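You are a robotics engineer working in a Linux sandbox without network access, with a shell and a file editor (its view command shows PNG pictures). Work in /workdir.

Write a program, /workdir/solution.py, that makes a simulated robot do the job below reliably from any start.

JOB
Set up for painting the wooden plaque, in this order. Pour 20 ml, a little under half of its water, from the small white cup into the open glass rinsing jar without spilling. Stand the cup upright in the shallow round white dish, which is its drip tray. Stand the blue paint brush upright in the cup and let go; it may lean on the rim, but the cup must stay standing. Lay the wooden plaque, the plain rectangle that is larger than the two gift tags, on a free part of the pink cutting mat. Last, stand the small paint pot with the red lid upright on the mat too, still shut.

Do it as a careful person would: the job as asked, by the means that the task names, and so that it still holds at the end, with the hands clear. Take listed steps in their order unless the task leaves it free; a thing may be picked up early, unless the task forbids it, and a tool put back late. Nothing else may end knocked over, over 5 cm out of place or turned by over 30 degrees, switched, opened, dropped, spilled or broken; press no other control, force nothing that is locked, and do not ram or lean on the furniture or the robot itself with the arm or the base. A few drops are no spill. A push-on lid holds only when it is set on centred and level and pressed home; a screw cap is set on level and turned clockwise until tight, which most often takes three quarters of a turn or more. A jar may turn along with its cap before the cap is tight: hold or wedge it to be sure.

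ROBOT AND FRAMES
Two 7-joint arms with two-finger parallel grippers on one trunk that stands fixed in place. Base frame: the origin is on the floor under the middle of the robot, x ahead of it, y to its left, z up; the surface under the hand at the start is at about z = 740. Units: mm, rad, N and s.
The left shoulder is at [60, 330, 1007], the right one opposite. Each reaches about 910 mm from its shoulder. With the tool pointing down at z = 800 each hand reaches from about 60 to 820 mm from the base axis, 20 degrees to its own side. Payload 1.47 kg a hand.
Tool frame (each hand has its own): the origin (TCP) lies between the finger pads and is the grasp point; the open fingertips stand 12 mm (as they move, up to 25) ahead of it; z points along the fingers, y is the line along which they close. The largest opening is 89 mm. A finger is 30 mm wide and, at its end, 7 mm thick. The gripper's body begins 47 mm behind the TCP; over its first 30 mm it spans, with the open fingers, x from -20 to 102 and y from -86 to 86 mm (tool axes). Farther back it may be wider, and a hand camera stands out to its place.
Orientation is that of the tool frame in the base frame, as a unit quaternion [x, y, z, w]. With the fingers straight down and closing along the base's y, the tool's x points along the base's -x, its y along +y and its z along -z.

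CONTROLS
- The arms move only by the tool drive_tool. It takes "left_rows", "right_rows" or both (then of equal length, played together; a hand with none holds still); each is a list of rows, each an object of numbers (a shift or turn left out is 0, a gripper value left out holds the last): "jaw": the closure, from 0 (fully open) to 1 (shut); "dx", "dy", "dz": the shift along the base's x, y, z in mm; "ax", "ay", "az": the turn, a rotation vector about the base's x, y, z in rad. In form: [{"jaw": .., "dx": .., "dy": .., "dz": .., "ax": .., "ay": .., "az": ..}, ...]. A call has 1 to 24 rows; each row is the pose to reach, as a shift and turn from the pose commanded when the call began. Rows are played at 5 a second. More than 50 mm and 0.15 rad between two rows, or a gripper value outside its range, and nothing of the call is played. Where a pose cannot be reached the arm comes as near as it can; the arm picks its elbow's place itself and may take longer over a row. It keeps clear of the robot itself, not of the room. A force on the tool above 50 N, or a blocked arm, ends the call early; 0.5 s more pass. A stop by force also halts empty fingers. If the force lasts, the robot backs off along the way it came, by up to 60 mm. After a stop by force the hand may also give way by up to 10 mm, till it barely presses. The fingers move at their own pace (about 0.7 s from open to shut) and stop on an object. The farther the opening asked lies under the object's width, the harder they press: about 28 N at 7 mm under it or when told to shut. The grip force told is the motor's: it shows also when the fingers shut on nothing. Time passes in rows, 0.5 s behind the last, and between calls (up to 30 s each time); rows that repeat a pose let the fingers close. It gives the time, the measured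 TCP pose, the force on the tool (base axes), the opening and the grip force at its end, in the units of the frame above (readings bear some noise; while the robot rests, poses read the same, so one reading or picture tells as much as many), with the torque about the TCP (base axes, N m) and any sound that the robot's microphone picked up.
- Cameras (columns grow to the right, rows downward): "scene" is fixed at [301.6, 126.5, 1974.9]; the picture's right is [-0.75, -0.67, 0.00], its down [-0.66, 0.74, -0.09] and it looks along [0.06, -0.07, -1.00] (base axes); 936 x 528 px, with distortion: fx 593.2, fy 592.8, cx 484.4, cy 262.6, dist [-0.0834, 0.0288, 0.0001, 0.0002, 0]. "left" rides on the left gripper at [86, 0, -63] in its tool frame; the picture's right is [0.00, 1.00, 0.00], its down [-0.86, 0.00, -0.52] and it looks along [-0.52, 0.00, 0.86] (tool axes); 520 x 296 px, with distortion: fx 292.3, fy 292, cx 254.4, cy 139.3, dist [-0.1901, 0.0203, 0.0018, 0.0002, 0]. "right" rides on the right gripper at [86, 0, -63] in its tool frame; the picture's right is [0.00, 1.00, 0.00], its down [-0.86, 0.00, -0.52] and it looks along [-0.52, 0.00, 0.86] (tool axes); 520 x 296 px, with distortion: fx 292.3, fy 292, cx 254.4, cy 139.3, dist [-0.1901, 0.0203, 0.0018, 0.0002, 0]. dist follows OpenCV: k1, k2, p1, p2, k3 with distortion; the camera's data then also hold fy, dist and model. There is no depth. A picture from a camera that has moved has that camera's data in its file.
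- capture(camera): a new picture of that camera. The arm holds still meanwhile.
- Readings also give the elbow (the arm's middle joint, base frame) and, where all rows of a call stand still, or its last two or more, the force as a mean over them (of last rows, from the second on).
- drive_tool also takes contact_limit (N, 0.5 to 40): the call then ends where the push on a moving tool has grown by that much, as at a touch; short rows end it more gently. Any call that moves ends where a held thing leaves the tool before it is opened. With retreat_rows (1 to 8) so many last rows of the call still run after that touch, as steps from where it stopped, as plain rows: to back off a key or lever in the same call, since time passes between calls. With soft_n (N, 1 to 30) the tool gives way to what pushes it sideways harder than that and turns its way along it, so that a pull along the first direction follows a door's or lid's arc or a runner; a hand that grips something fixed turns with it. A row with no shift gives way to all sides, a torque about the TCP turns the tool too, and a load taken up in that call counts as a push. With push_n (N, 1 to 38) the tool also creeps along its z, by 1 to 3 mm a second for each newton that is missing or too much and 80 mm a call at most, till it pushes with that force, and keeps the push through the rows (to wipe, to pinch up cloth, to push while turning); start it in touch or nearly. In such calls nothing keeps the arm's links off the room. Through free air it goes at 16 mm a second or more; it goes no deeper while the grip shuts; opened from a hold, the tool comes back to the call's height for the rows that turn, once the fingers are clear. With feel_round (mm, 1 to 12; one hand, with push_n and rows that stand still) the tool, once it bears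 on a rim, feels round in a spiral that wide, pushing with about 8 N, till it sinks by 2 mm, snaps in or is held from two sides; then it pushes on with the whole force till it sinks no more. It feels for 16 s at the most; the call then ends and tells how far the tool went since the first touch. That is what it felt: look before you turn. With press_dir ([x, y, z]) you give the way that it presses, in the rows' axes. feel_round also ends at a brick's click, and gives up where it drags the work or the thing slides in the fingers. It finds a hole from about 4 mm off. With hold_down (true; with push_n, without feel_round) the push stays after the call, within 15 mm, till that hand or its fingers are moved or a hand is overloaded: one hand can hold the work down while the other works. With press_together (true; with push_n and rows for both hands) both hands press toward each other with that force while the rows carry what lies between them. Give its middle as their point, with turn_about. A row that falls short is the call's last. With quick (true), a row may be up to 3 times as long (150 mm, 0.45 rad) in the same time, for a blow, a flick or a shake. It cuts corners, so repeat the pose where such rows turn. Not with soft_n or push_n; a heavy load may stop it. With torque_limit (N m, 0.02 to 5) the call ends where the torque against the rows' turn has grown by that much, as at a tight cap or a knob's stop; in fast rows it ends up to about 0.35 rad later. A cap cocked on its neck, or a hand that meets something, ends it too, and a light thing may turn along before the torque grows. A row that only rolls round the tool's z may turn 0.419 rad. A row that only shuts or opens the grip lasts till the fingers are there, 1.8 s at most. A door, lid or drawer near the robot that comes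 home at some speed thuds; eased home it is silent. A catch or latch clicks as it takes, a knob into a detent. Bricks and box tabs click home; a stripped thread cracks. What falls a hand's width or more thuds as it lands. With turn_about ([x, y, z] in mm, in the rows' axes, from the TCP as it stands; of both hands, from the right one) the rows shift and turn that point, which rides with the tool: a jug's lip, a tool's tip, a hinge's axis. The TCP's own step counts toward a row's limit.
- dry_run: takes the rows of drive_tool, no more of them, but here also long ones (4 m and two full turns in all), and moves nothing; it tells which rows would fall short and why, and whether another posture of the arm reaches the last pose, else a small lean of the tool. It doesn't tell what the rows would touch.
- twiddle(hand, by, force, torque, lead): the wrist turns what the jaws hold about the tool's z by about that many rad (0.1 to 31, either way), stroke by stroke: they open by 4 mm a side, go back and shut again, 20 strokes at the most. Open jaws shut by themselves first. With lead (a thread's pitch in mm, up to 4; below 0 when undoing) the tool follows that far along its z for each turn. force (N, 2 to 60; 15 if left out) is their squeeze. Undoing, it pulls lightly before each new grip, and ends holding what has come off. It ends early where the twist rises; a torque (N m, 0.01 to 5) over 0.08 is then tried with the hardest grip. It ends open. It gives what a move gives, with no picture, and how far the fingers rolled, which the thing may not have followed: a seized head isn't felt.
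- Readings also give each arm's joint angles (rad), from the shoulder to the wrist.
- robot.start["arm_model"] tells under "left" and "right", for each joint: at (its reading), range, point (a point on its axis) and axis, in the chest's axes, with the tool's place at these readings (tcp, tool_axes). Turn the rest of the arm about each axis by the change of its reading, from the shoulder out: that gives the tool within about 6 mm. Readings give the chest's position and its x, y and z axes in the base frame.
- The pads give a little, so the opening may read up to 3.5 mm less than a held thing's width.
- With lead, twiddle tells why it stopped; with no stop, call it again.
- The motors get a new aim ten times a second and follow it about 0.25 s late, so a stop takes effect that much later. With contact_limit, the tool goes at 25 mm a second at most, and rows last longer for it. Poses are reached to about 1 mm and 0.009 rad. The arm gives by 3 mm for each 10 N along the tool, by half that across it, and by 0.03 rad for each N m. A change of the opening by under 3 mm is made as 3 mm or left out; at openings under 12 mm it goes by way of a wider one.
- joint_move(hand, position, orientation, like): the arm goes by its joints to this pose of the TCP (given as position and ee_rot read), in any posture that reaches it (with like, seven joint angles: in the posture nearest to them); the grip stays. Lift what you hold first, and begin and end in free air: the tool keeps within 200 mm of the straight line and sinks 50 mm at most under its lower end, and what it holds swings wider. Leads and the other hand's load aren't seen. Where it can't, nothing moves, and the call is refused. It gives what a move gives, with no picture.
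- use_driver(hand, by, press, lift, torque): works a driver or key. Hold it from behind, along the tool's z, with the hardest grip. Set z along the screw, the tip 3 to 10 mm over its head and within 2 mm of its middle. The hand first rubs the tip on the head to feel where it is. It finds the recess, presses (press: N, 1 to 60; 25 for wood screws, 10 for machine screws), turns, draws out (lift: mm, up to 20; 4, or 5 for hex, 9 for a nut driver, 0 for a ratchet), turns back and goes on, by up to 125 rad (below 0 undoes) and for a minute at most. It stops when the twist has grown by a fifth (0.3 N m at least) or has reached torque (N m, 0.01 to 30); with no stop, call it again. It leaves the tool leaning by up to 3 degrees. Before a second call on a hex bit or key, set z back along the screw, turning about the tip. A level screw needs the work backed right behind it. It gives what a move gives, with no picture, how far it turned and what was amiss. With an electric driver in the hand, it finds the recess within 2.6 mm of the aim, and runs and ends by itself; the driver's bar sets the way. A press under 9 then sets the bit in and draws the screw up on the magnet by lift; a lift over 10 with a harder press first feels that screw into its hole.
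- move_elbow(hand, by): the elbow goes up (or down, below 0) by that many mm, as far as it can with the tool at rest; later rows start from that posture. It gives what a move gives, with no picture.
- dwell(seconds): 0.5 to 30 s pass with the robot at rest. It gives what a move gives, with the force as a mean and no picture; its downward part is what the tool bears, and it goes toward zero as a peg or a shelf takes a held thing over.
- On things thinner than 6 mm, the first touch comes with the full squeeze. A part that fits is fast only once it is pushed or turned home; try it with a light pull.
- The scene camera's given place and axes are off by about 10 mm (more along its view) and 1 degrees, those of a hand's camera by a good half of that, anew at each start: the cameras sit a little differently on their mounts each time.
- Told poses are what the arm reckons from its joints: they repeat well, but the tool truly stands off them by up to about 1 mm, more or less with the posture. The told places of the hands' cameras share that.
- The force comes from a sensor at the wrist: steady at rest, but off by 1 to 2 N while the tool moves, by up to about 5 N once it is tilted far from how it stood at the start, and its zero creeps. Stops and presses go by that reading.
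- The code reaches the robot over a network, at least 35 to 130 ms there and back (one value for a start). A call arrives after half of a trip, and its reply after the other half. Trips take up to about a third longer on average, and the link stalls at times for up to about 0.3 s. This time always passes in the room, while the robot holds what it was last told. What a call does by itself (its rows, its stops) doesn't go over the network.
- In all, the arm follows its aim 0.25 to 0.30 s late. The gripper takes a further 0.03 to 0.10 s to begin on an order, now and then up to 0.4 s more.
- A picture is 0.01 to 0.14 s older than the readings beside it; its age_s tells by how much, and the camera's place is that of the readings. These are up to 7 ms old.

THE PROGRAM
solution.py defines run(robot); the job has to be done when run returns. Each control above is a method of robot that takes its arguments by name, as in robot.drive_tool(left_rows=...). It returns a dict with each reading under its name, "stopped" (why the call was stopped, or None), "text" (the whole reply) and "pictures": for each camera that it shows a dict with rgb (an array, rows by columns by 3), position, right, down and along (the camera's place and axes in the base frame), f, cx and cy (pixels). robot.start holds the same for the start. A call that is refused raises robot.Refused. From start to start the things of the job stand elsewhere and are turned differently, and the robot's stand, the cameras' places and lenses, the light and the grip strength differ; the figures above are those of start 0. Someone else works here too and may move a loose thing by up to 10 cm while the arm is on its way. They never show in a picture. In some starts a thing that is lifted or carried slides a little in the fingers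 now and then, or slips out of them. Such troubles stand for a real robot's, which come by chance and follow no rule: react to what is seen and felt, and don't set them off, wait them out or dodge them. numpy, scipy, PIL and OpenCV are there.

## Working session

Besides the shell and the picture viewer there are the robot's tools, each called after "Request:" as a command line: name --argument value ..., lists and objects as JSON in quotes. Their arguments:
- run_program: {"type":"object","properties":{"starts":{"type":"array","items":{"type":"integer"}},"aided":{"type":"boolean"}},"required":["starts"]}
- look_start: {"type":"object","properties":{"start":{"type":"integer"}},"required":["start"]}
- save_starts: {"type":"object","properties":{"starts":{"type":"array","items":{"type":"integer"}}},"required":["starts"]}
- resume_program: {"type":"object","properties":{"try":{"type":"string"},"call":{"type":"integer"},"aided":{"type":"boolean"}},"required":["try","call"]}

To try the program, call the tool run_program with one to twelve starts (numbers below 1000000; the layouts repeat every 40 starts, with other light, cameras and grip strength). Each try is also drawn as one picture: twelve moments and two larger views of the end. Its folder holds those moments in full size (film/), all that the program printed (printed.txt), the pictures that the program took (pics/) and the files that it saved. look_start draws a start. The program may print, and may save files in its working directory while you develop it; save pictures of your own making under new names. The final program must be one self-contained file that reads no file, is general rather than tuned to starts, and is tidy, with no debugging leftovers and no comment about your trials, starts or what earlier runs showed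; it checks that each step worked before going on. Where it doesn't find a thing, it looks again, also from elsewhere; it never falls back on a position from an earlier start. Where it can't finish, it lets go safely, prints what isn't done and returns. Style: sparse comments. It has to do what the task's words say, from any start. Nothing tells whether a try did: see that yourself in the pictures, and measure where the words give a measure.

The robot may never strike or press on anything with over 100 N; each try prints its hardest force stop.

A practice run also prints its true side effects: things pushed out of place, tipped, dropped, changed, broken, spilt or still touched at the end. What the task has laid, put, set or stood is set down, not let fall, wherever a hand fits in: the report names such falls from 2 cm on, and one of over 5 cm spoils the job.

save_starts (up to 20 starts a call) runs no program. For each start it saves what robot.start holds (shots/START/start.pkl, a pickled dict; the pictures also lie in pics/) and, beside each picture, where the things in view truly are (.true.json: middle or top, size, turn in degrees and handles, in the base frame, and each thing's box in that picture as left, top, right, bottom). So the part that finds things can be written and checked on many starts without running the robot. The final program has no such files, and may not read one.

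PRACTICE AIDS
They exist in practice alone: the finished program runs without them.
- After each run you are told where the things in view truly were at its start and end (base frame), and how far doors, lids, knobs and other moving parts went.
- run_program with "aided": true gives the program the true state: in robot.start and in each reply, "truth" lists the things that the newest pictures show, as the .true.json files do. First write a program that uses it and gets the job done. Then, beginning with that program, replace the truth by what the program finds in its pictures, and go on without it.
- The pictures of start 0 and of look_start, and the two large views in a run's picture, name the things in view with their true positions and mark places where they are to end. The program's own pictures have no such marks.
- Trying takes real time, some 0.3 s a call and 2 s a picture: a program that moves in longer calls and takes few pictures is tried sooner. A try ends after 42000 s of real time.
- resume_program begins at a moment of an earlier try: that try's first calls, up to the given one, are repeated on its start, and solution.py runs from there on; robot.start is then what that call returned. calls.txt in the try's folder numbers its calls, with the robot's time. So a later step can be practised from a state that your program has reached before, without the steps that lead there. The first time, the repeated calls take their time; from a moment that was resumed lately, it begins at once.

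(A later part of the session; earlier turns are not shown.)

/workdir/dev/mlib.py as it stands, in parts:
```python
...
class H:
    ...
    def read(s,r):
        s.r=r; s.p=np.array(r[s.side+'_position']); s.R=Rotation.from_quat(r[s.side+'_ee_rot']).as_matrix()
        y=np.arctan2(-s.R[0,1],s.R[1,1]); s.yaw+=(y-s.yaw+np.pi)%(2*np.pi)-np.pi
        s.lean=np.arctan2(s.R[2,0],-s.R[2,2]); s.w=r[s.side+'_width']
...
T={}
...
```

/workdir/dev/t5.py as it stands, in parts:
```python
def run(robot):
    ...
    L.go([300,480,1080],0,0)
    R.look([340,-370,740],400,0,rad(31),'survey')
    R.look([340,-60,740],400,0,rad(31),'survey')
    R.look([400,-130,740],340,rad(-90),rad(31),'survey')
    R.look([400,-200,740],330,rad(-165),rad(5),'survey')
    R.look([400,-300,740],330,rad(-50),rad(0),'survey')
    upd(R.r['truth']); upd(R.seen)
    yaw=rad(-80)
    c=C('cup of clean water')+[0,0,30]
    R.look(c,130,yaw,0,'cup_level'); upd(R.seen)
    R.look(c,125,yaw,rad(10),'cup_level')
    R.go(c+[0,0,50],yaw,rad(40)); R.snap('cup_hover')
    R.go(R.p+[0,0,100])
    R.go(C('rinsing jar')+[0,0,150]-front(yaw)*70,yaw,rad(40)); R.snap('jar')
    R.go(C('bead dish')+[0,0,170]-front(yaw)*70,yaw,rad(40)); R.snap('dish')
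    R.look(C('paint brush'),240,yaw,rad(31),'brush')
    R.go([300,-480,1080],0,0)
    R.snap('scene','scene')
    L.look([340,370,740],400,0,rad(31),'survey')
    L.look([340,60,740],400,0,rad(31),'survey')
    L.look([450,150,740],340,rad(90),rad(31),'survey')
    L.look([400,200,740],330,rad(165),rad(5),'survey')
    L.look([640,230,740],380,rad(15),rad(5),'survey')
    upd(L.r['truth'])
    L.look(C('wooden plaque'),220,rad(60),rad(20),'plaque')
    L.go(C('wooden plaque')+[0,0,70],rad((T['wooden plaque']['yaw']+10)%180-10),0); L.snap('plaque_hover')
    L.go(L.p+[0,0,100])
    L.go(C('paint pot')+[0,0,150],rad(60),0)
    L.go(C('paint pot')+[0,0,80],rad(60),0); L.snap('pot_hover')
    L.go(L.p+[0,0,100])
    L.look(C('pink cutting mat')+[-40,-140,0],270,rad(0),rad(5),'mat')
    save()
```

View /tmp/a.png

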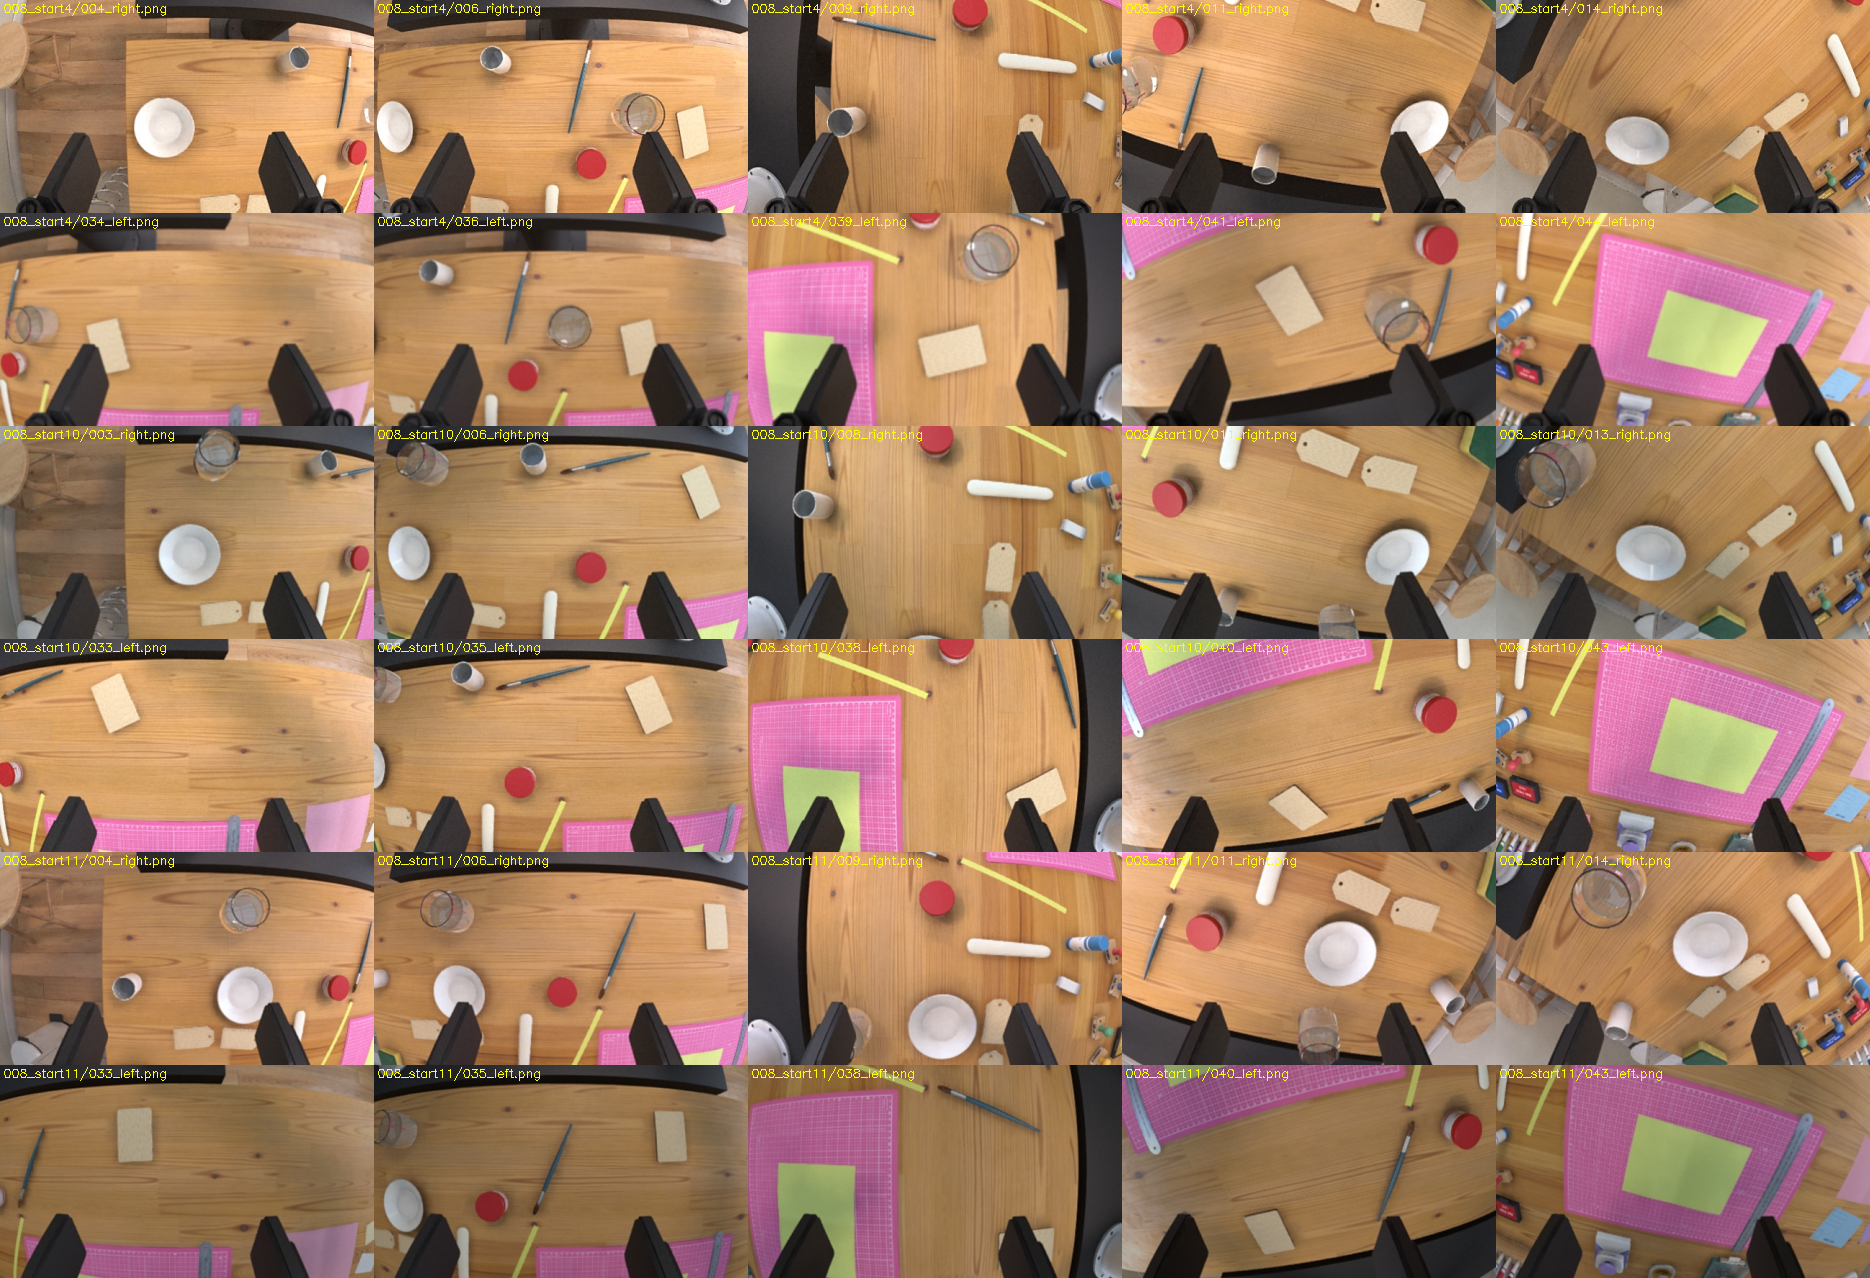

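```bash
cd /workdir; python3 - <<'E'
import pickle,numpy as np
from scipy.spatial.transform import Rotation as R
np.set_printoptions(precision=2,suppress=True,linewidth=200)
rows=[]
for s in range(20):
    st=pickle.load(open(f'shots/{s}/start.pkl','rb'))
    for h in ('left','right'):
        p=st['pictures'][h]; M=R.from_quat(st[h+'_ee_rot']).as_matrix()
        rows.append(np.r_[M.T@(p['position']-st[h+'_position']),M.T@p['along'],p['f'],p['cx'],p['cy'],p['dist'][:2],p['rgb'].shape[:2]])
rows=np.array(rows); print(rows.min(0)); print(rows.max(0))
E
cat > dev/view.py <<'E'
import pickle, glob, time
import numpy as np, cv2
from scipy import ndimage, optimize
from scipy.spatial.transform import Rotation
np.set_printoptions(precision=2, suppress=True, linewidth=200)
TABLE = 740.0
def unit(v): return v/np.linalg.norm(v,axis=-1,keepdims=True)
class View:
    def __init__(s, pic, fix=np.zeros(6)):
        s.rgb=pic['rgb'].astype(np.float32)
        s.told=np.array(pic['position'],float), np.array([pic['right'],pic['down'],pic['along']],float).T
        s.f=np.array([pic['f'],pic['fy']]); s.c=np.array([pic['cx'],pic['cy']]); s.dist=np.array(pic['dist'],float)
        s.size=np.array(s.rgb.shape[1::-1])
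        s.correct(fix)
        s.widest=(s.normal(np.array([[0,0],[1,0],[0,1],[1,1]])*s.size)**2).sum(1).max()
    def correct(s,fix):
        p,R=s.told; s.p=p+R@fix[:3]; s.R=R@Rotation.from_rotvec(fix[3:]).as_matrix()
    def bend(s,n):
        x,y=n[...,0],n[...,1]; r=x*x+y*y; k1,k2,p1,p2,k3=s.dist; g=1+r*(k1+r*(k2+r*k3))
        return np.stack([x*g+2*p1*x*y+p2*(r+2*x*x), y*g+p1*(r+2*y*y)+2*p2*x*y],-1)
    def normal(s,px):
        want=(px-s.c)/s.f; n=want.copy()
        for _ in range(25): n=np.clip(n+want-s.bend(n),-1.5,1.5)
        return n
    def project(s,P):
        q=(P-s.p)@s.R; n=q[...,:2]/np.maximum(q[...,2:],1e-3)
        return np.where((n*n).sum(-1,keepdims=True)<=s.widest, s.bend(np.clip(n,-2,2))*s.f+s.c, -99.)
    def rays(s,n): return np.concatenate([n,np.ones_like(n[...,:1])],-1)@s.R.T
    def hit(s,n,z):
        d=s.rays(n); return s.p+d*((z-s.p[2])/d[...,2:])
    def sample(s,P,img=None):
        u=s.project(P).astype(np.float32); flat=u.reshape(-1,u.shape[-2],2) if u.ndim>1 else u[None,None]
        out=cv2.remap(s.rgb if img is None else img,flat,None,cv2.INTER_LINEAR,borderValue=(np.nan,)*4)
        return out.reshape(u.shape[:-1]+out.shape[2:])
def load(run): return pickle.load(open(run+'/shots.pkl','rb'))
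def tru(sh,name):
    for t in sh['truth'] or []:
        if t['name']==name: return t
E
cat > dev/cal.py <<'E'
from view import *
def grid(x0,x1,y0,y1,z,res):
    x,y=np.meshgrid(np.arange(x0,x1,res),np.arange(y0,y1,res),indexing='ij'); return np.stack([x,y,np.full_like(x,z)],-1)
def texture(v,P):
    g=np.log(v.rgb[...,1]+v.rgb[...,2]+20)
    dark=cv2.dilate((v.rgb.max(2)<70).astype(np.uint8),np.ones((5,5)))>0
    g[dark]=np.nan
    t=v.sample(P,g); ok=np.isfinite(t); t=np.nan_to_num(t); w=ok.astype(np.float32)
    blur=lambda s: cv2.GaussianBlur(t,(0,0),s)/(cv2.GaussianBlur(w,(0,0),s)+1e-6)
    return np.where(ok,np.clip(blur(.8)-blur(5),-.12,.12),0).astype(np.float32),ok
def calibrate(views,verbose=False):
    fix=np.zeros(6); res=1.25
    P=grid(170.,760,-620,620,TABLE,res)
    for reach in (18,4):
        maps=[texture(v,P) for v in views]; M=[]; h=18; m=h+reach
        for a in range(len(views)):
            for b in range(a):
                (A,oa),(B,ob)=maps[a],maps[b]
                both=cv2.erode((oa&ob).astype(np.uint8),np.ones((2*h+9,2*h+9)),borderValue=0)
                for i in range(m,P.shape[0]-m,16):
                    for j in range(m,P.shape[1]-m,16):
                        if not both[i,j]: continue
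                        S=cv2.matchTemplate(B[i-m:i+m+1,j-m:j+m+1],A[i-h:i+h+1,j-h:j+h+1],cv2.TM_CCOEFF_NORMED)
                        k,l=np.unravel_index(S.argmax(),S.shape)
                        if S[k,l]<.7 or min(k,l)==0 or max(k,l)==2*reach: continue
                        n=S[k-1:k+2,l-1:l+2].astype(float); xy=(n[2,2]+n[0,0]-n[0,2]-n[2,0])/4
                        H=-np.array([[n[2,1]+n[0,1]-2*n[1,1],xy],[xy,n[1,2]+n[1,0]-2*n[1,1]]])
                        ev,E=np.linalg.eigh(H)
                        if ev[0]<=1e-3: continue
                        d=np.linalg.solve(H,[(n[2,1]-n[0,1])/2,(n[1,2]-n[1,0])/2]).clip(-1,1)+[k-reach,l-reach]
                        W=(E*np.sqrt(np.minimum(ev,.15)/.15)).T
                        M.append((a,b,P[i,j],P[i,j]+np.r_[d*res,0],W))
        ia,ib,pa,pb,W=map(np.array,zip(*M))
        def rays(idx,pts):
            q=np.einsum('ni,nij->nj',pts-np.array([v.p for v in views])[idx],np.array([v.R for v in views])[idx]); return q
        qa,qb=rays(ia,pa),rays(ib,pb)
        def resid(x):
            for v in views: v.correct(x)
            p=np.array([v.p for v in views]); R=np.array([v.R for v in views])
            def hit(idx,q):
                d=np.einsum('nij,nj->ni',R[idx],q); return (p[idx]+d*((TABLE-p[idx,2])/d[:,2])[:,None])[:,:2]
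            return np.r_[np.einsum('nij,nj->ni',W,hit(ia,qa)-hit(ib,qb)).ravel(),x[:3]/10,x[3:]/.02]
        for fs in (3,.7):
            o=optimize.least_squares(resid,fix,loss='cauchy',f_scale=fs,x_scale=[1,1,1,.003,.003,.003]); fix=o.x
        r=resid(fix)
        if verbose: print('  n',len(M),'med',np.median(abs(r)).round(2),fix[:3],np.degrees(fix[3:]))
    return fix
if __name__=='__main__':
    F={}
    for run in sorted(glob.glob('../runs/008*')):
        S=load(run)
        for h in ('right','left'):
            vs=[View(s['pic']) for s in S if s['cam']==h and s['tag']=='survey']
            t=time.time(); print(run,h); F[run,h]=calibrate(vs,True); print('  t',round(time.time()-t,1))
    pickle.dump(F,open('fix.pkl','wb'))
E
cd dev; python3 cal.py
```

```text
[ 85.6   -0.55 -63.5   -0.52  -0.     0.85 292.3  254.4  139.3   -0.19   0.02 296.   520.  ]
[ 89.4    0.5  -61.1   -0.52   0.     0.86 292.3  254.4  139.3   -0.19   0.02 296.   520.  ]
../runs/008_start10 right
  n 1591 med 0.34 [2.26 0.86 7.23] [-0.02 -0.05  0.57]
  n 1228 med 0.24 [2.43 0.87 6.85] [-0.01 -0.07  0.57]
  t 1.7
../runs/008_start10 left
  n 1361 med 0.31 [ 4.99 -4.55  5.87] [-0.19 -0.08 -0.17]
  n 1176 med 0.23 [ 5.06 -4.71  5.8 ] [-0.21 -0.09 -0.17]
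  t 1.6
../runs/008_start11 right
  n 1640 med 0.51 [ 1.58 -6.03 -5.65] [-0.97  0.06 -0.22]
  n 1311 med 0.34 [ 1.69 -5.96 -6.16] [-0.96  0.05 -0.22]
  t 1.7
../runs/008_start11 left
  n 1212 med 0.3 [9.46 0.69 8.26] [ 0.19 -0.27  0.18]
  n 1103 med 0.24 [9.41 0.93 8.18] [ 0.23 -0.25  0.18]
  t 1.3
../runs/008_start15 right
  n 1392 med 0.51 [0.24 1.74 6.48] [ 0.05  0.25 -0.49]
  n 966 med 0.32 [0.51 1.96 5.96] [ 0.08  0.21 -0.48]
  t 1.6
../runs/008_start15 left
  n 1172 med 0.33 [ 0.95  0.53 -0.94] [0.05 0.36 0.5 ]
  n 1197 med 0.29 [ 0.95  0.5  -1.05] [0.05 0.36 0.49]
  t 1.4
../runs/008_start2 right
  n 1585 med 0.34 [-1.06 -1.02  1.87] [-0.27  0.2  -0.38]
  n 1245 med 0.2 [-1.03 -0.92  1.37] [-0.25  0.21 -0.37]
  t 1.7
../runs/008_start2 left
  n 1405 med 0.32 [-7.75  0.98  8.41] [0.33 0.16 0.07]
  n 1227 med 0.26 [-7.74  1.13  8.35] [0.35 0.16 0.07]
  t 1.5
../runs/008_start4 right
  n 790 med 0.28 [3.84 9.99 2.23] [-0.27 -0.27  0.57]
  n 974 med 0.14 [ 3.94 10.12  1.86] [-0.25 -0.28  0.58]
  t 1.4
../runs/008_start4 left
  n 641 med 0.2 [-3.05 10.38  3.05] [-0.47  0.29  0.01]
  n 946 med 0.15 [-2.96 10.35  2.95] [-0.48  0.28  0.02]
  t 1.3
../runs/008_start6 right
  n 977 med 0.19 [ 3.92 -6.24  5.15] [0.19 0.42 0.05]
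  n 939 med 0.16 [ 4.04 -6.36  5.03] [0.17 0.41 0.05]
  t 1.3
../runs/008_start6 left
  n 964 med 0.19 [-3.46  5.15  4.05] [0.3  0.04 0.46]
  n 908 med 0.16 [-3.42  5.15  4.03] [0.29 0.03 0.46]
  t 1.2
```

```bash
cd /workdir/dev; cat > p1_vision.py <<'E'
"""Set up for painting: pour, stand the cup in the dish, brush in the cup, plaque and pot on the mat."""
from collections import namedtuple

import cv2
import numpy as np
from scipy import ndimage, optimize
from scipy.spatial.transform import Rotation

rad = np.radians
UP = np.array([0.0, 0.0, 1.0])

# Sizes in mm.
TABLE = 740.0
WORK_AREA = (150.0, 720.0, -680.0, 680.0)
Round = namedtuple("Round", "radius height")
ROUND = {"cup": Round(20.0, 60.0), "jar": Round(36.0, 85.0), "dish": Round(55.0, 24.0), "pot": Round(26.5, 42.0)}
CUP_BORE, CUP_DEPTH, DISH_FLOOR, MAT_TOP = 18.5, 56.5, 8.0, 2.0
PLAQUE = (100.0, 65.0, 6.0)
BRUSH_LENGTH, BRUSH_AXIS, BRISTLES, BRUSH_HEAD = 184.0, 4.5, 21.0, 44.0

Sighting = namedtuple("Sighting", "at angle score")


def unit(v):
    return v / np.linalg.norm(v, axis=-1, keepdims=True)


def heading(angle):
    angle = np.asarray(angle, float)
    return np.stack([np.cos(angle), np.sin(angle), 0 * angle], -1)


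def circle(count):
    return heading(np.arange(count) * 2 * np.pi / count)


def box(xs, ys, zs):
    return np.array([[x, y, z] for x in xs for y in ys for z in zs], float)


def tip_ahead(opening):
    """How far the fingertips stand ahead of the TCP."""
    return np.sqrt(55.0 ** 2 - (opening / 2 - 8.9) ** 2) - 30.0


def mean_of_known(values, axis=0):
    known = np.isfinite(values)
    count = known.sum(axis)
    return np.where(count > 0, np.where(known, values, 0).sum(axis) / np.maximum(count, 1), np.nan)


# ---------------------------------------------------------------- pictures

class View:
    """A picture with its camera model and colour features; hidden pixels read as NaN."""

    def __init__(self, picture, mount=np.zeros(6)):
        self.rgb = picture["rgb"].astype(np.float32)
        self.told = (np.array(picture["position"], float),
                     np.array([picture["right"], picture["down"], picture["along"]], float).T)
        self.f = np.array([picture["f"], picture.get("fy", picture["f"])])
        self.c = np.array([picture["cx"], picture["cy"]])
        self.dist = np.array(picture.get("dist", np.zeros(5)), float)
        self.size = np.array(self.rgb.shape[1::-1])
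        self.correct(mount)
        corners = np.array([[0, 0], [1, 0], [0, 1], [1, 1]]) * self.size
        self.widest = (self.unbend(corners) ** 2).sum(1).max()
        r, g, b = np.log(self.rgb + 12).transpose(2, 0, 1)
        self.maps = {"light": np.log(self.rgb.sum(2) + 36), "white": b, "pale": b - r, "red": r - g, "pink": b - g,
                     "grain": np.log(self.rgb[..., 1] + self.rgb[..., 2] + 24)}

    def correct(self, mount):
        p, R = self.told
        self.p, self.R = p + R @ mount[:3], R @ Rotation.from_rotvec(mount[3:]).as_matrix()

    def bend(self, n):
        x, y = n[..., 0], n[..., 1]
        k1, k2, p1, p2, k3 = self.dist
        r = x * x + y * y
        g = 1 + r * (k1 + r * (k2 + r * k3))
        return np.stack([x * g + 2 * p1 * x * y + p2 * (r + 2 * x * x),
                         y * g + p1 * (r + 2 * y * y) + 2 * p2 * x * y], -1)

    def unbend(self, pixels):
        want = (pixels - self.c) / self.f
        n = want.copy()
        for _ in range(25):
            n = np.clip(n + want - self.bend(n), -1.5, 1.5)
        return n

    def flatten(self, points):
        q = (points - self.p) @ self.R
        return q[..., :2] / np.maximum(q[..., 2:], 1e-3)

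    def project(self, points):
        n = self.flatten(points)
        inside = (n * n).sum(-1, keepdims=True) <= self.widest
        return np.where(inside, self.bend(np.clip(n, -2, 2)) * self.f + self.c, -99.0)

    def sample(self, points, name):
        pixels = self.project(points).astype(np.float32)
        rows = pixels.reshape(-1, pixels.shape[-2], 2)
        return cv2.remap(self.maps[name], rows, None, cv2.INTER_LINEAR, borderValue=np.nan).reshape(points.shape[:-1])

    def hide(self, points):
        """Blank out the convex hull of the points."""
        hull = cv2.convexHull(np.clip(self.flatten(points), -1.3, 1.3).astype(np.float32))[:, 0]
        outline = np.concatenate([np.linspace(a, b, 8) for a, b in zip(hull, np.roll(hull, -1, 0))])
        mask = np.zeros(self.rgb.shape[:2], np.uint8)
        cv2.fillPoly(mask, [np.round(self.bend(outline) * self.f + self.c).astype(np.int32)], 1)
        for plane in self.maps.values():
            plane[mask > 0] = np.nan

    def hide_fingers(self, p, R, opening, margin=1.5):
        tip, inner = tip_ahead(opening) + margin, opening / 2 - margin
        for side in (-1, 1):
            for half, thick, zs in ((16, 7, (tip, -45)), (16, 16, (tip - 20, -45)), (16, 36, (tip - 45, -45))):
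                ys = side * np.array([inner, inner + thick + 2 * margin])
                self.hide(p + box((-half - margin, half + margin), ys, zs) @ R.T)

    def grain_size(self, point):
        """Millimetres that one pixel covers at the point."""
        return np.linalg.norm(point - self.p) / self.f[0]


def plane_grid(area, z, step):
    x, y = np.meshgrid(np.arange(area[0], area[1], step), np.arange(area[2], area[3], step), indexing="ij")
    return np.stack([x, y, np.full_like(x, z)], -1)


class Plan:
    """The part of a level plane that a view sees, as a top view."""

    def __init__(self, view, z, area=WORK_AREA, finest=1.0):
        coarse = plane_grid(area, z, 10.0)
        steep = view.p[2] - z > 0.45 * np.linalg.norm(coarse - view.p, axis=-1)
        seen = coarse[np.isfinite(view.sample(coarse, "light")) & steep]
        self.empty = len(seen) < 12
        if not self.empty:
            low, high = seen.min(0) - 10, seen.max(0) + 10
            self.step = max(finest, 0.9 * (view.p[2] - z) / view.f[0])
            self.view = view
            self.points = plane_grid((low[0], high[0], low[1], high[1]), z, self.step)

    def __getitem__(self, name):
        return self.view.sample(self.points, name)

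    def shifted(self, plane, offset):
        """For each cell, the value that lies the offset away from it."""
        move = np.array([[1, 0, offset[1] / self.step], [0, 1, offset[0] / self.step]])
        return cv2.warpAffine(plane, move, plane.shape[::-1], flags=cv2.INTER_LINEAR | cv2.WARP_INVERSE_MAP,
                              borderValue=np.nan)

    def peaks(self, score, least, count=3):
        score = np.nan_to_num(score, nan=-9.0)
        tops = np.argwhere((score == ndimage.maximum_filter(score, int(30 / self.step))) & (score > least))
        return sorted(map(tuple, tops), key=lambda cell: -score[cell])[:count]


# ---------------------------------------------------------------- camera mount

def table_texture(view, points):
    plane = view.sample(points, "grain")
    known = np.isfinite(plane) & (plane > np.log(90))
    plane, weight = np.where(known, plane, 0), known.astype(np.float32)
    fine, broad = (cv2.GaussianBlur(plane, (0, 0), s) / (cv2.GaussianBlur(weight, (0, 0), s) + 1e-6) for s in (0.8, 5))
    return np.where(known, np.clip(fine - broad, -0.12, 0.12), 0).astype(np.float32), known


def match_patches(views, reach, half=18, step=1.25):
    """Pairs of table points that show the same patch in two views, weighted by direction."""
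    points = plane_grid(WORK_AREA, TABLE, step)
    textures = [table_texture(view, points) for view in views]
    wide, found = half + reach, []
    for a, (first, known_a) in enumerate(textures):
        for b, (second, known_b) in enumerate(textures[:a]):
            both = cv2.erode((known_a & known_b).astype(np.uint8), np.ones((2 * half + 9,) * 2), borderValue=0)
            for i, j in np.argwhere(both[wide:-wide:16, wide:-wide:16]) * 16 + wide:
                fit = cv2.matchTemplate(second[i - wide:i + wide + 1, j - wide:j + wide + 1],
                                        first[i - half:i + half + 1, j - half:j + half + 1], cv2.TM_CCOEFF_NORMED)
                k, l = np.unravel_index(fit.argmax(), fit.shape)
                if fit[k, l] < 0.7 or min(k, l) == 0 or max(k, l) == 2 * reach:
                    continue
                n = fit[k - 1:k + 2, l - 1:l + 2].astype(float)
                mixed = (n[2, 2] + n[0, 0] - n[0, 2] - n[2, 0]) / 4
                curve = -np.array([[n[2, 1] + n[0, 1] - 2 * n[1, 1], mixed], [mixed, n[1, 2] + n[1, 0] - 2 * n[1, 1]]])
                sharp, axes = np.linalg.eigh(curve)
                if sharp[0] > 1e-3:
                    fine = np.linalg.solve(curve, [(n[2, 1] - n[0, 1]) / 2, (n[1, 2] - n[1, 0]) / 2]).clip(-1, 1)
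                    shift = np.r_[fine + [k - reach, l - reach], 0] * step
                    weight = (axes * np.sqrt(np.minimum(sharp / 0.15, 1))).T
                    found.append((a, b, points[i, j], points[i, j] + shift, weight))
    return found


def calibrate(views):
    """The mount correction that makes one camera's views agree on the table, or None."""
    mount = np.zeros(6)

    def cameras(index):
        return np.array([v.p for v in views])[index], np.array([v.R for v in views])[index]

    def on_table(index, rays):
        p, R = cameras(index)
        d = np.einsum("nij,nj->ni", R, rays)
        return (p + d * ((TABLE - p[:, 2]) / d[:, 2])[:, None])[:, :2]

    def misfit(guess):
        for view in views:
            view.correct(guess)
        gaps = np.einsum("nij,nj->ni", weights, on_table(a, rays_a) - on_table(b, rays_b))
        return np.r_[gaps.ravel(), guess[:3] / 10, guess[3:] / 0.02]

    for reach in (22, 4):
        found = match_patches(views, reach)
        if len(found) < 60:
            return None
        a, b, points_a, points_b, weights = map(np.array, zip(*found))
        rays_a, rays_b = (np.einsum("ni,nij->nj", points - cameras(index)[0], cameras(index)[1])
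                          for index, points in ((a, points_a), (b, points_b)))
        for scale in (3.0, 0.7):
            mount = optimize.least_squares(misfit, mount, loss="cauchy", f_scale=scale,
                                           x_scale=[1, 1, 1, 0.003, 0.003, 0.003]).x
        spread = np.median(np.abs(misfit(mount)))
    return mount if spread < 0.7 else None


# ---------------------------------------------------------------- finding things

def ring_cues(name, blur):
    """What holds all round a rim: (feature, radius that reads higher, radius that reads lower, by how much)."""
    r = ROUND[name].radius
    return {"cup": [("white", r - 0.7, r - 2.2 - 1.5 * blur, 0.2), ("pale", 10.0, None, -0.3)],
            "jar": [("light", r + 0.5 + 1.8 * blur, r - 1.0, 0.2), ("light", r - 2.5 - 1.8 * blur, r - 1.0, 0.2)],
            "dish": [("white", r - 2 - blur, r + 2 + blur, 0.3), ("pale", r - 15, None, -0.3)],
            "pot": [("red", r - 2 - blur, None, 0.7), ("red", r - 2 - blur, r + 12, 0.25)]}[name]


def edge_offsets(profiles, offsets, width, ridge=False):
    """Where each profile falls most steeply, or has its darkest line, and how strongly."""
    step = offsets[1] - offsets[0]
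    order = 2 if ridge else 1
    response = ndimage.gaussian_filter1d(profiles, width / step, axis=-1, order=order, mode="nearest", truncate=2.5)
    response = np.nan_to_num(response if ridge else -response, nan=-9.0) * (width / step) ** order
    best = np.clip(response.argmax(-1), 1, len(offsets) - 2)
    before, top, after = (np.take_along_axis(response, best[..., None] + k, -1)[..., 0] for k in (-1, 0, 1))
    good = (top >= before) & (top >= after) & (np.minimum(before, after) > -1)
    fine = np.clip((after - before) / np.maximum(2 * (2 * top - before - after), 1e-9), -1, 1)
    return offsets[best] + fine * step, np.where(good, top, 0.0)


def fit_rim(view, name, centre):
    """Refine the centre of a level rim; gives it with the share of the rim that fits."""
    feature, radius, sign = {"cup": ("white", CUP_BORE, -1), "jar": ("light", ROUND["jar"].radius - 1, 1),
                             "dish": ("white", ROUND["dish"].radius, 1), "pot": ("red", ROUND["pot"].radius, 1)}[name]
    blur, spokes = view.grain_size(centre), circle(90)
    away = (centre - view.p) / (view.p[2] - centre[2])
    if name == "pot":
        spokes = spokes[spokes @ away > -0.04]
    for reach in (3 + 2 * blur, 1 + 2 * blur):
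        offsets = np.linspace(-reach, reach, 41)
        profiles = sign * view.sample(centre + spokes[:, None] * (radius + offsets)[:, None], feature)
        found, strength = edge_offsets(profiles, offsets, max(0.8 * blur, 0.5), name == "jar")
        good = strength > 0.025
        if good.sum() < 15:
            return centre, 0.0
        fit = optimize.least_squares(lambda d: np.r_[spokes[good, :2] @ d[:2] + d[2] - found[good], d[2]],
                                     np.zeros(3), loss="cauchy", f_scale=0.5 * blur)
        centre = centre + np.r_[fit.x[:2], 0]
    #DEV fit_rim.last = radius + fit.x[2]
    return centre, (np.abs(fit.fun[:-1]) < 0.4 + 0.6 * blur).sum() / len(spokes)


def find_round(view, name, base=TABLE):
    """Sightings of an upright round thing, by the middle of its top."""
    plan = Plan(view, base + ROUND[name].height)
    if plan.empty:
        return []
    cues = [(plan[feature], *rest) for feature, *rest in ring_cues(name, plan.step)]
    votes = []
    for spoke in circle(28):
        each = [(plan.shifted(plane, spoke * high) - plan.shifted(plane, spoke * low)) / size if low else
                (plan.shifted(plane, spoke * high) - size) / 0.1 for plane, high, low, size in cues]
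        votes.append(np.clip(np.min(each, 0), -0.3, 1))
    votes = np.array(votes)
    score = np.nansum(votes, 0) / np.maximum(np.isfinite(votes).sum(0), 22)
    sightings = []
    for cell in plan.peaks(score, 0.3):
        centre, share = fit_rim(view, name, plan.points[cell])
        if share > 0.3 and np.linalg.norm(centre - plan.points[cell]) < 8:
            sightings.append(Sighting(centre, 0.0, (score[cell] + share) / 2))
    return sightings


def plaque_outline(angle, count):
    """Points along the plaque's four sides, from its middle, with their outward normals."""
    along, across = heading(angle), heading(angle + np.pi / 2)
    spread = np.linspace(-0.42, 0.42, count)[:, None]
    sides = [(s * n, s * n * depth / 2 + spread * length * t)
             for n, t, depth, length in ((along, across, PLAQUE[0], PLAQUE[1]), (across, along, PLAQUE[1], PLAQUE[0]))
             for s in (-1, 1)]
    return np.array([points for _, points in sides]), np.array([np.tile(n, (count, 1)) for n, _ in sides])


def fit_plaque(view, centre, angle):
    blur = view.grain_size(centre)
    for reach in (9.0, 4.0, 1.5 + 2 * blur):
        points, normals = plaque_outline(angle, 16)
        offsets = np.linspace(-reach, reach, 41)
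        profiles = view.sample(centre + points[:, :, None] + normals[:, :, None] * offsets[:, None], "white")
        found, strength = edge_offsets(profiles, offsets, max(blur, 0.7))
        good = strength > 0.02
        if good.sum() < 16:
            return Sighting(centre, angle, 0.0)
        terms = np.concatenate([normals[..., :2], np.cross(points, normals)[..., 2:] / 50], -1)
        step = optimize.least_squares(lambda d: np.r_[terms[good] @ d - found[good], 0.05 * d], np.zeros(3),
                                      loss="cauchy", f_scale=1.0).x
        centre, angle = centre + np.r_[step[:2], 0], angle + step[2] / 50
    shares = (good & (np.abs(terms @ step - found) < 1.5 + blur)).mean(1)
    return Sighting(centre, angle, (shares.mean() + shares.min()) / 2)


def find_plaque(view, base=TABLE, area=WORK_AREA):
    """Sightings of the plaque lying flat, by the middle of its top and the heading of its long side."""
    plan = Plan(view, base + PLAQUE[2], area, 2.0)
    if plan.empty:
        return []
    grain, pale, red = (cv2.blur(plan[name], (2, 2), anchor=(0, 0)) for name in ("grain", "pale", "red"))
    on_mat = np.clip(red - 0.3, 0, 0.3) * (plan["pink"] > -0.1)
    plane = (grain - on_mat).astype(np.float32)
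    wooden = np.where(np.isfinite(pale), (pale > -0.8) & (pale < -0.1) & (red > -0.05) & (red < 0.3), 0.6)
    inside = cv2.blur(wooden.astype(np.float32), (int(50 / plan.step) | 1,) * 2)
    angles, scores = rad(np.arange(0, 180, 6)), []
    for angle in angles:
        points, normals = plaque_outline(angle, 4)
        sides = []
        for side, normal in zip(points, normals[:, 0]):
            edge = np.clip((plan.shifted(plane, -4 * normal) - plan.shifted(plane, 4 * normal)) / 0.12, -1, 1)
            edge = np.nan_to_num(edge, nan=0.2)
            sides.append(np.mean([np.nan_to_num(plan.shifted(edge, point)) for point in side], 0))
        scores.append((np.mean(sides, 0) + np.min(sides, 0)) / 2)
    scores = np.array(scores)
    score = scores.max(0) * inside
    fits = [(fit_plaque(view, plan.points[cell], angles[scores[:, cell[0], cell[1]].argmax()]), score[cell])
            for cell in plan.peaks(score, 0.3)]
    return [fit._replace(score=(fit.score + coarse) / 2) for fit, coarse in fits if fit.score > 0.3]


def blueness(view, points):
    return view.sample(points, "pale") + 0.5 * (view.sample(points, "pink") * 0 - view.sample(points, "red"))


def find_brush(view):
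    """Sightings of the lying brush, by its middle and the heading of its bristles."""
    plan = Plan(view, TABLE + BRUSH_AXIS)
    if plan.empty:
        return []
    red = plan["red"]
    known = np.isfinite(red)
    teal = np.where(known, -red, -1).astype(np.float32)
    span = cv2.getStructuringElement(cv2.MORPH_ELLIPSE, (int(18 / plan.step) | 1,) * 2)
    thin = teal - cv2.morphologyEx(teal, cv2.MORPH_OPEN, span)
    mask = known & (thin > 0.12) & (teal > 0.02) & (plan["pale"] > -0.1)
    labels, _ = ndimage.label(mask, np.ones((3, 3)))
    sightings = []
    for label in np.argsort(-np.bincount(labels.ravel())[1:])[:4] + 1:
        points = plan.points[labels == label]
        if len(points) * plan.step ** 2 > 150:
            centre = points.mean(0)
            axis = np.linalg.svd(points - centre, full_matrices=False)[2][0]
            if np.ptp(points @ axis) > 50:
                sightings.append(fit_brush(view, centre, np.arctan2(axis[1], axis[0])))
    return [s for s in sightings if s.score > 0.3]


def fit_brush(view, centre, angle):
    blur = view.grain_size(centre)
    run, across = np.arange(-170.0, 170.0, 0.5), np.linspace(-9, 9, 37)
    for _ in range(2):
        axis, side = heading(angle), heading(angle + np.pi / 2)
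        teal = -view.sample(centre + run[::4, None, None] * axis + across[:, None] * side, "red")
        weight = np.clip(np.nan_to_num(teal, nan=0) - np.nan_to_num(teal, nan=9).max(1, keepdims=True) * 0.3, 0, None)
        good = np.isfinite(teal).all(1) & (np.nan_to_num(teal).max(1) > 0.04) & (np.abs(run[::4]) < 90)
        if good.sum() < 15:
            return Sighting(centre, angle, 0.0)
        middles = (weight[good] * across).sum(1) / weight[good].sum(1)
        line = optimize.least_squares(lambda d: d[0] + d[1] * run[::4][good] / 50 - middles, np.zeros(2),
                                      loss="cauchy", f_scale=0.5).x
        centre, angle = centre + line[0] * side, angle + line[1] / 50
    best = Sighting(centre, angle, 0.0)
    for turn in (angle, angle + np.pi):
        axis, side = heading(turn), heading(turn + np.pi / 2)
        line = centre + run[:, None] * axis
        red, light, beside = view.sample(line, "red"), view.sample(line, "light"), [
            view.sample(line + k * (7 + blur) * side, "light") for k in (-1, 1)]
        teal = np.clip(-red / 0.1, -1, 1)
        brown = np.minimum(np.clip((red - 0.1) / 0.1, -1, 1), np.clip((np.fmax(*beside) - light) / 0.2, -1, 1))

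        def over(values, start, end):
            """For each place of the handle's front end, the mean of the values over a stretch from there."""
            sums = np.r_[0, np.cumsum(np.nan_to_num(values))]
            first, last = (np.clip(np.arange(len(run)) + int(2 * d), 0, len(run)) for d in (start, end))
            return (sums[last] - sums[first]) / (2 * (end - start))

        handle, ferrule = BRUSH_LENGTH - BRUSH_HEAD, BRUSH_HEAD - BRISTLES
        step = np.clip((over(red, 1, 7) - over(red, -7, -1)) / 0.25, -1, 1)
        step *= np.minimum(over(np.isfinite(red), -7, 7), 1) > 0.99
        score = (2 * over(teal, 20 - handle, 0) + over(brown, ferrule + 2, BRUSH_HEAD - 7) + step
                 - over(np.clip(teal, 0, 1), -handle - 20, -handle - 3)) / 4
        k = score.argmax()
        if score[k] > best.score:
            near = slice(max(k - 14, 0), k + 15)
            end, strength = edge_offsets(-red[near], run[near], max(blur, 0.8))
            end = end if strength > 0 else run[k]
            best = Sighting(centre + (end + BRUSH_HEAD - BRUSH_LENGTH / 2) * axis, turn, score[k])
    return best


def find(view, name):
    sightings = {"plaque": find_plaque, "brush": find_brush}.get(name, lambda v: find_round(v, name))(view)
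    return sorted(sightings, key=lambda s: -s.score)
E
cat > ev.py <<'E'
import sys,pickle,glob,time,os
src=open('p1_vision.py').read().replace('#DEV ','')
exec(src)
np.set_printoptions(precision=2, suppress=True, linewidth=200)
NAMES={'cup':'cup of clean water','jar':'rinsing jar','dish':'bead dish','pot':'paint pot lid','plaque':'wooden plaque','brush':'paint brush'}
def load(run): return pickle.load(open(run+'/shots.pkl','rb'))
def mk(s,m=np.zeros(6),margin=1.5):
    v=View(s['pic'],m)
    if s['cam']!='scene': v.hide_fingers(s['p'],s['R'],s['w'],margin)
    return v
def mounts(run,S):
    f=run+'/mount.pkl'
    if not os.path.exists(f):
        pickle.dump({h:calibrate([mk(s,margin=9) for s in S if s['cam']==h and s['tag']=='survey']) for h in ('left','right')},open(f,'wb'))
    return dict(pickle.load(open(f,'rb')),scene=np.zeros(6))
if __name__=='__main__':
    names=sys.argv[2].split(',')
    st={n:dict(err=[],true=[],false=[],miss=[],rad=[]) for n in names}; tt={n:[] for n in names}
    for run in sorted(glob.glob(sys.argv[1])):
        S=load(run); M=mounts(run,S); T={}
        for s in S:
            for t in s['truth'] or []: T.setdefault(t['name'],t)
        for i,s in enumerate(S):
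            for t in s['truth'] or []: T[t['name']]=t
            v=mk(s,M[s['cam']])
            for n in names:
                t=T[NAMES[n]]; c=np.array(t['centre']); c[2]=t['foot_top_z'][1] if n!='brush' else 745
                t0=time.time(); F=find(v,n); tt[n].append(time.time()-t0)
                ok=False; id=(run[-7:].split('_')[-1],i,s['tag'])
                for f in F:
                    e=(f.at-c)[:2]; da=np.degrees(f.angle)-t['yaw']
                    da=(da+90)%180-90 if n=='plaque' else (da+180)%360-180 if n=='brush' else 0
                    if np.linalg.norm(e)<(45 if s['cam']=='scene' else 8) and abs(da)<10:
                        ok=True; st[n]['true'].append((round(f.score,2),id))
                        if s['cam']!='scene': st[n]['err'].append(np.r_[e,da,np.linalg.norm(c-v.p)])
                        if n in ROUND and np.linalg.norm(c-v.p)<260: fit_rim(v,n,f.at); st[n]['rad'].append(fit_rim.last)
                    else: st[n]['false'].append((round(f.score,2),id,e.round().tolist(),round(da)))
                r=ROUND[n].radius if n in ROUND else 50
                pts=c+circle(16)*r if n!='brush' else c+np.linspace(-80,80,16)[:,None]*heading(rad(t['yaw']))
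                if not ok and np.isfinite(v.sample(pts,'light')).mean()>.95 and v.p[2]-c[2]>.6*np.linalg.norm(c-v.p): st[n]['miss'].append(id)
    for n in names:
        d=st[n]; E=np.array(d['err']); near=E[:,3]<280
        f=lambda L:str(L).replace('np.float64','').replace('np.float32','').replace("'",'').replace('start','s')
        print('==',n,'n',len(E),'t',np.mean(tt[n]).round(2),'rms',np.sqrt((E[:,:3]**2).mean(0)),'max',abs(E[:,:3]).max(0),'near max',abs(E[near,:3]).max(0) if near.any() else '','rad',np.mean(d['rad']).round(2) if d['rad'] else '',np.std(d['rad']).round(2) if d['rad'] else '')
        print(' score pct',np.percentile([x[0] for x in d['true']],[5,25,50]),'low',f(sorted(d['true'])[:3])); print(' false',len(d['false']),f(sorted(d['false'])[::-1][:5])); print(' miss',len(d['miss']),f(d['miss'][:8]))
E
python3 ev.py '../runs/008*' cup,jar,dish,pot,plaque,brush
```

```text
== cup n 62 t 0.21 rms [0.76 0.74 0.  ] max [1.7  2.85 0.  ] near max [1.25 0.86 0.  ] rad 18.46 0.17
 score pct [0.55 0.91 0.98] low [((0.37), (s6, 8, jar)), ((0.42), (s10, 3, survey)), ((0.49), (s15, 15, survey))]
 false 95 [((0.72), (s15, 11, scene), [390.0, -541.0], 0), ((0.7), (s2, 11, scene), [162.0, -231.0], 0), ((0.7), (s10, 11, scene), [265.0, -564.0], 0), ((0.69), (s10, 11, scene), [125.0, -416.0], 0), ((0.66), (s11, 11, scene), [-249.0, -163.0], 0)]
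 miss 1 [(s10, 11, scene)]Traceback (most recent call last):
  File "/workdir/dev/ev.py", line 42, in <module>
    d=st[n]; E=np.array(d['err']); near=E[:,3]<280
                                        ~^^^^^
IndexError: too many indices for array: array is 1-dimensional, but 2 were indexed
```

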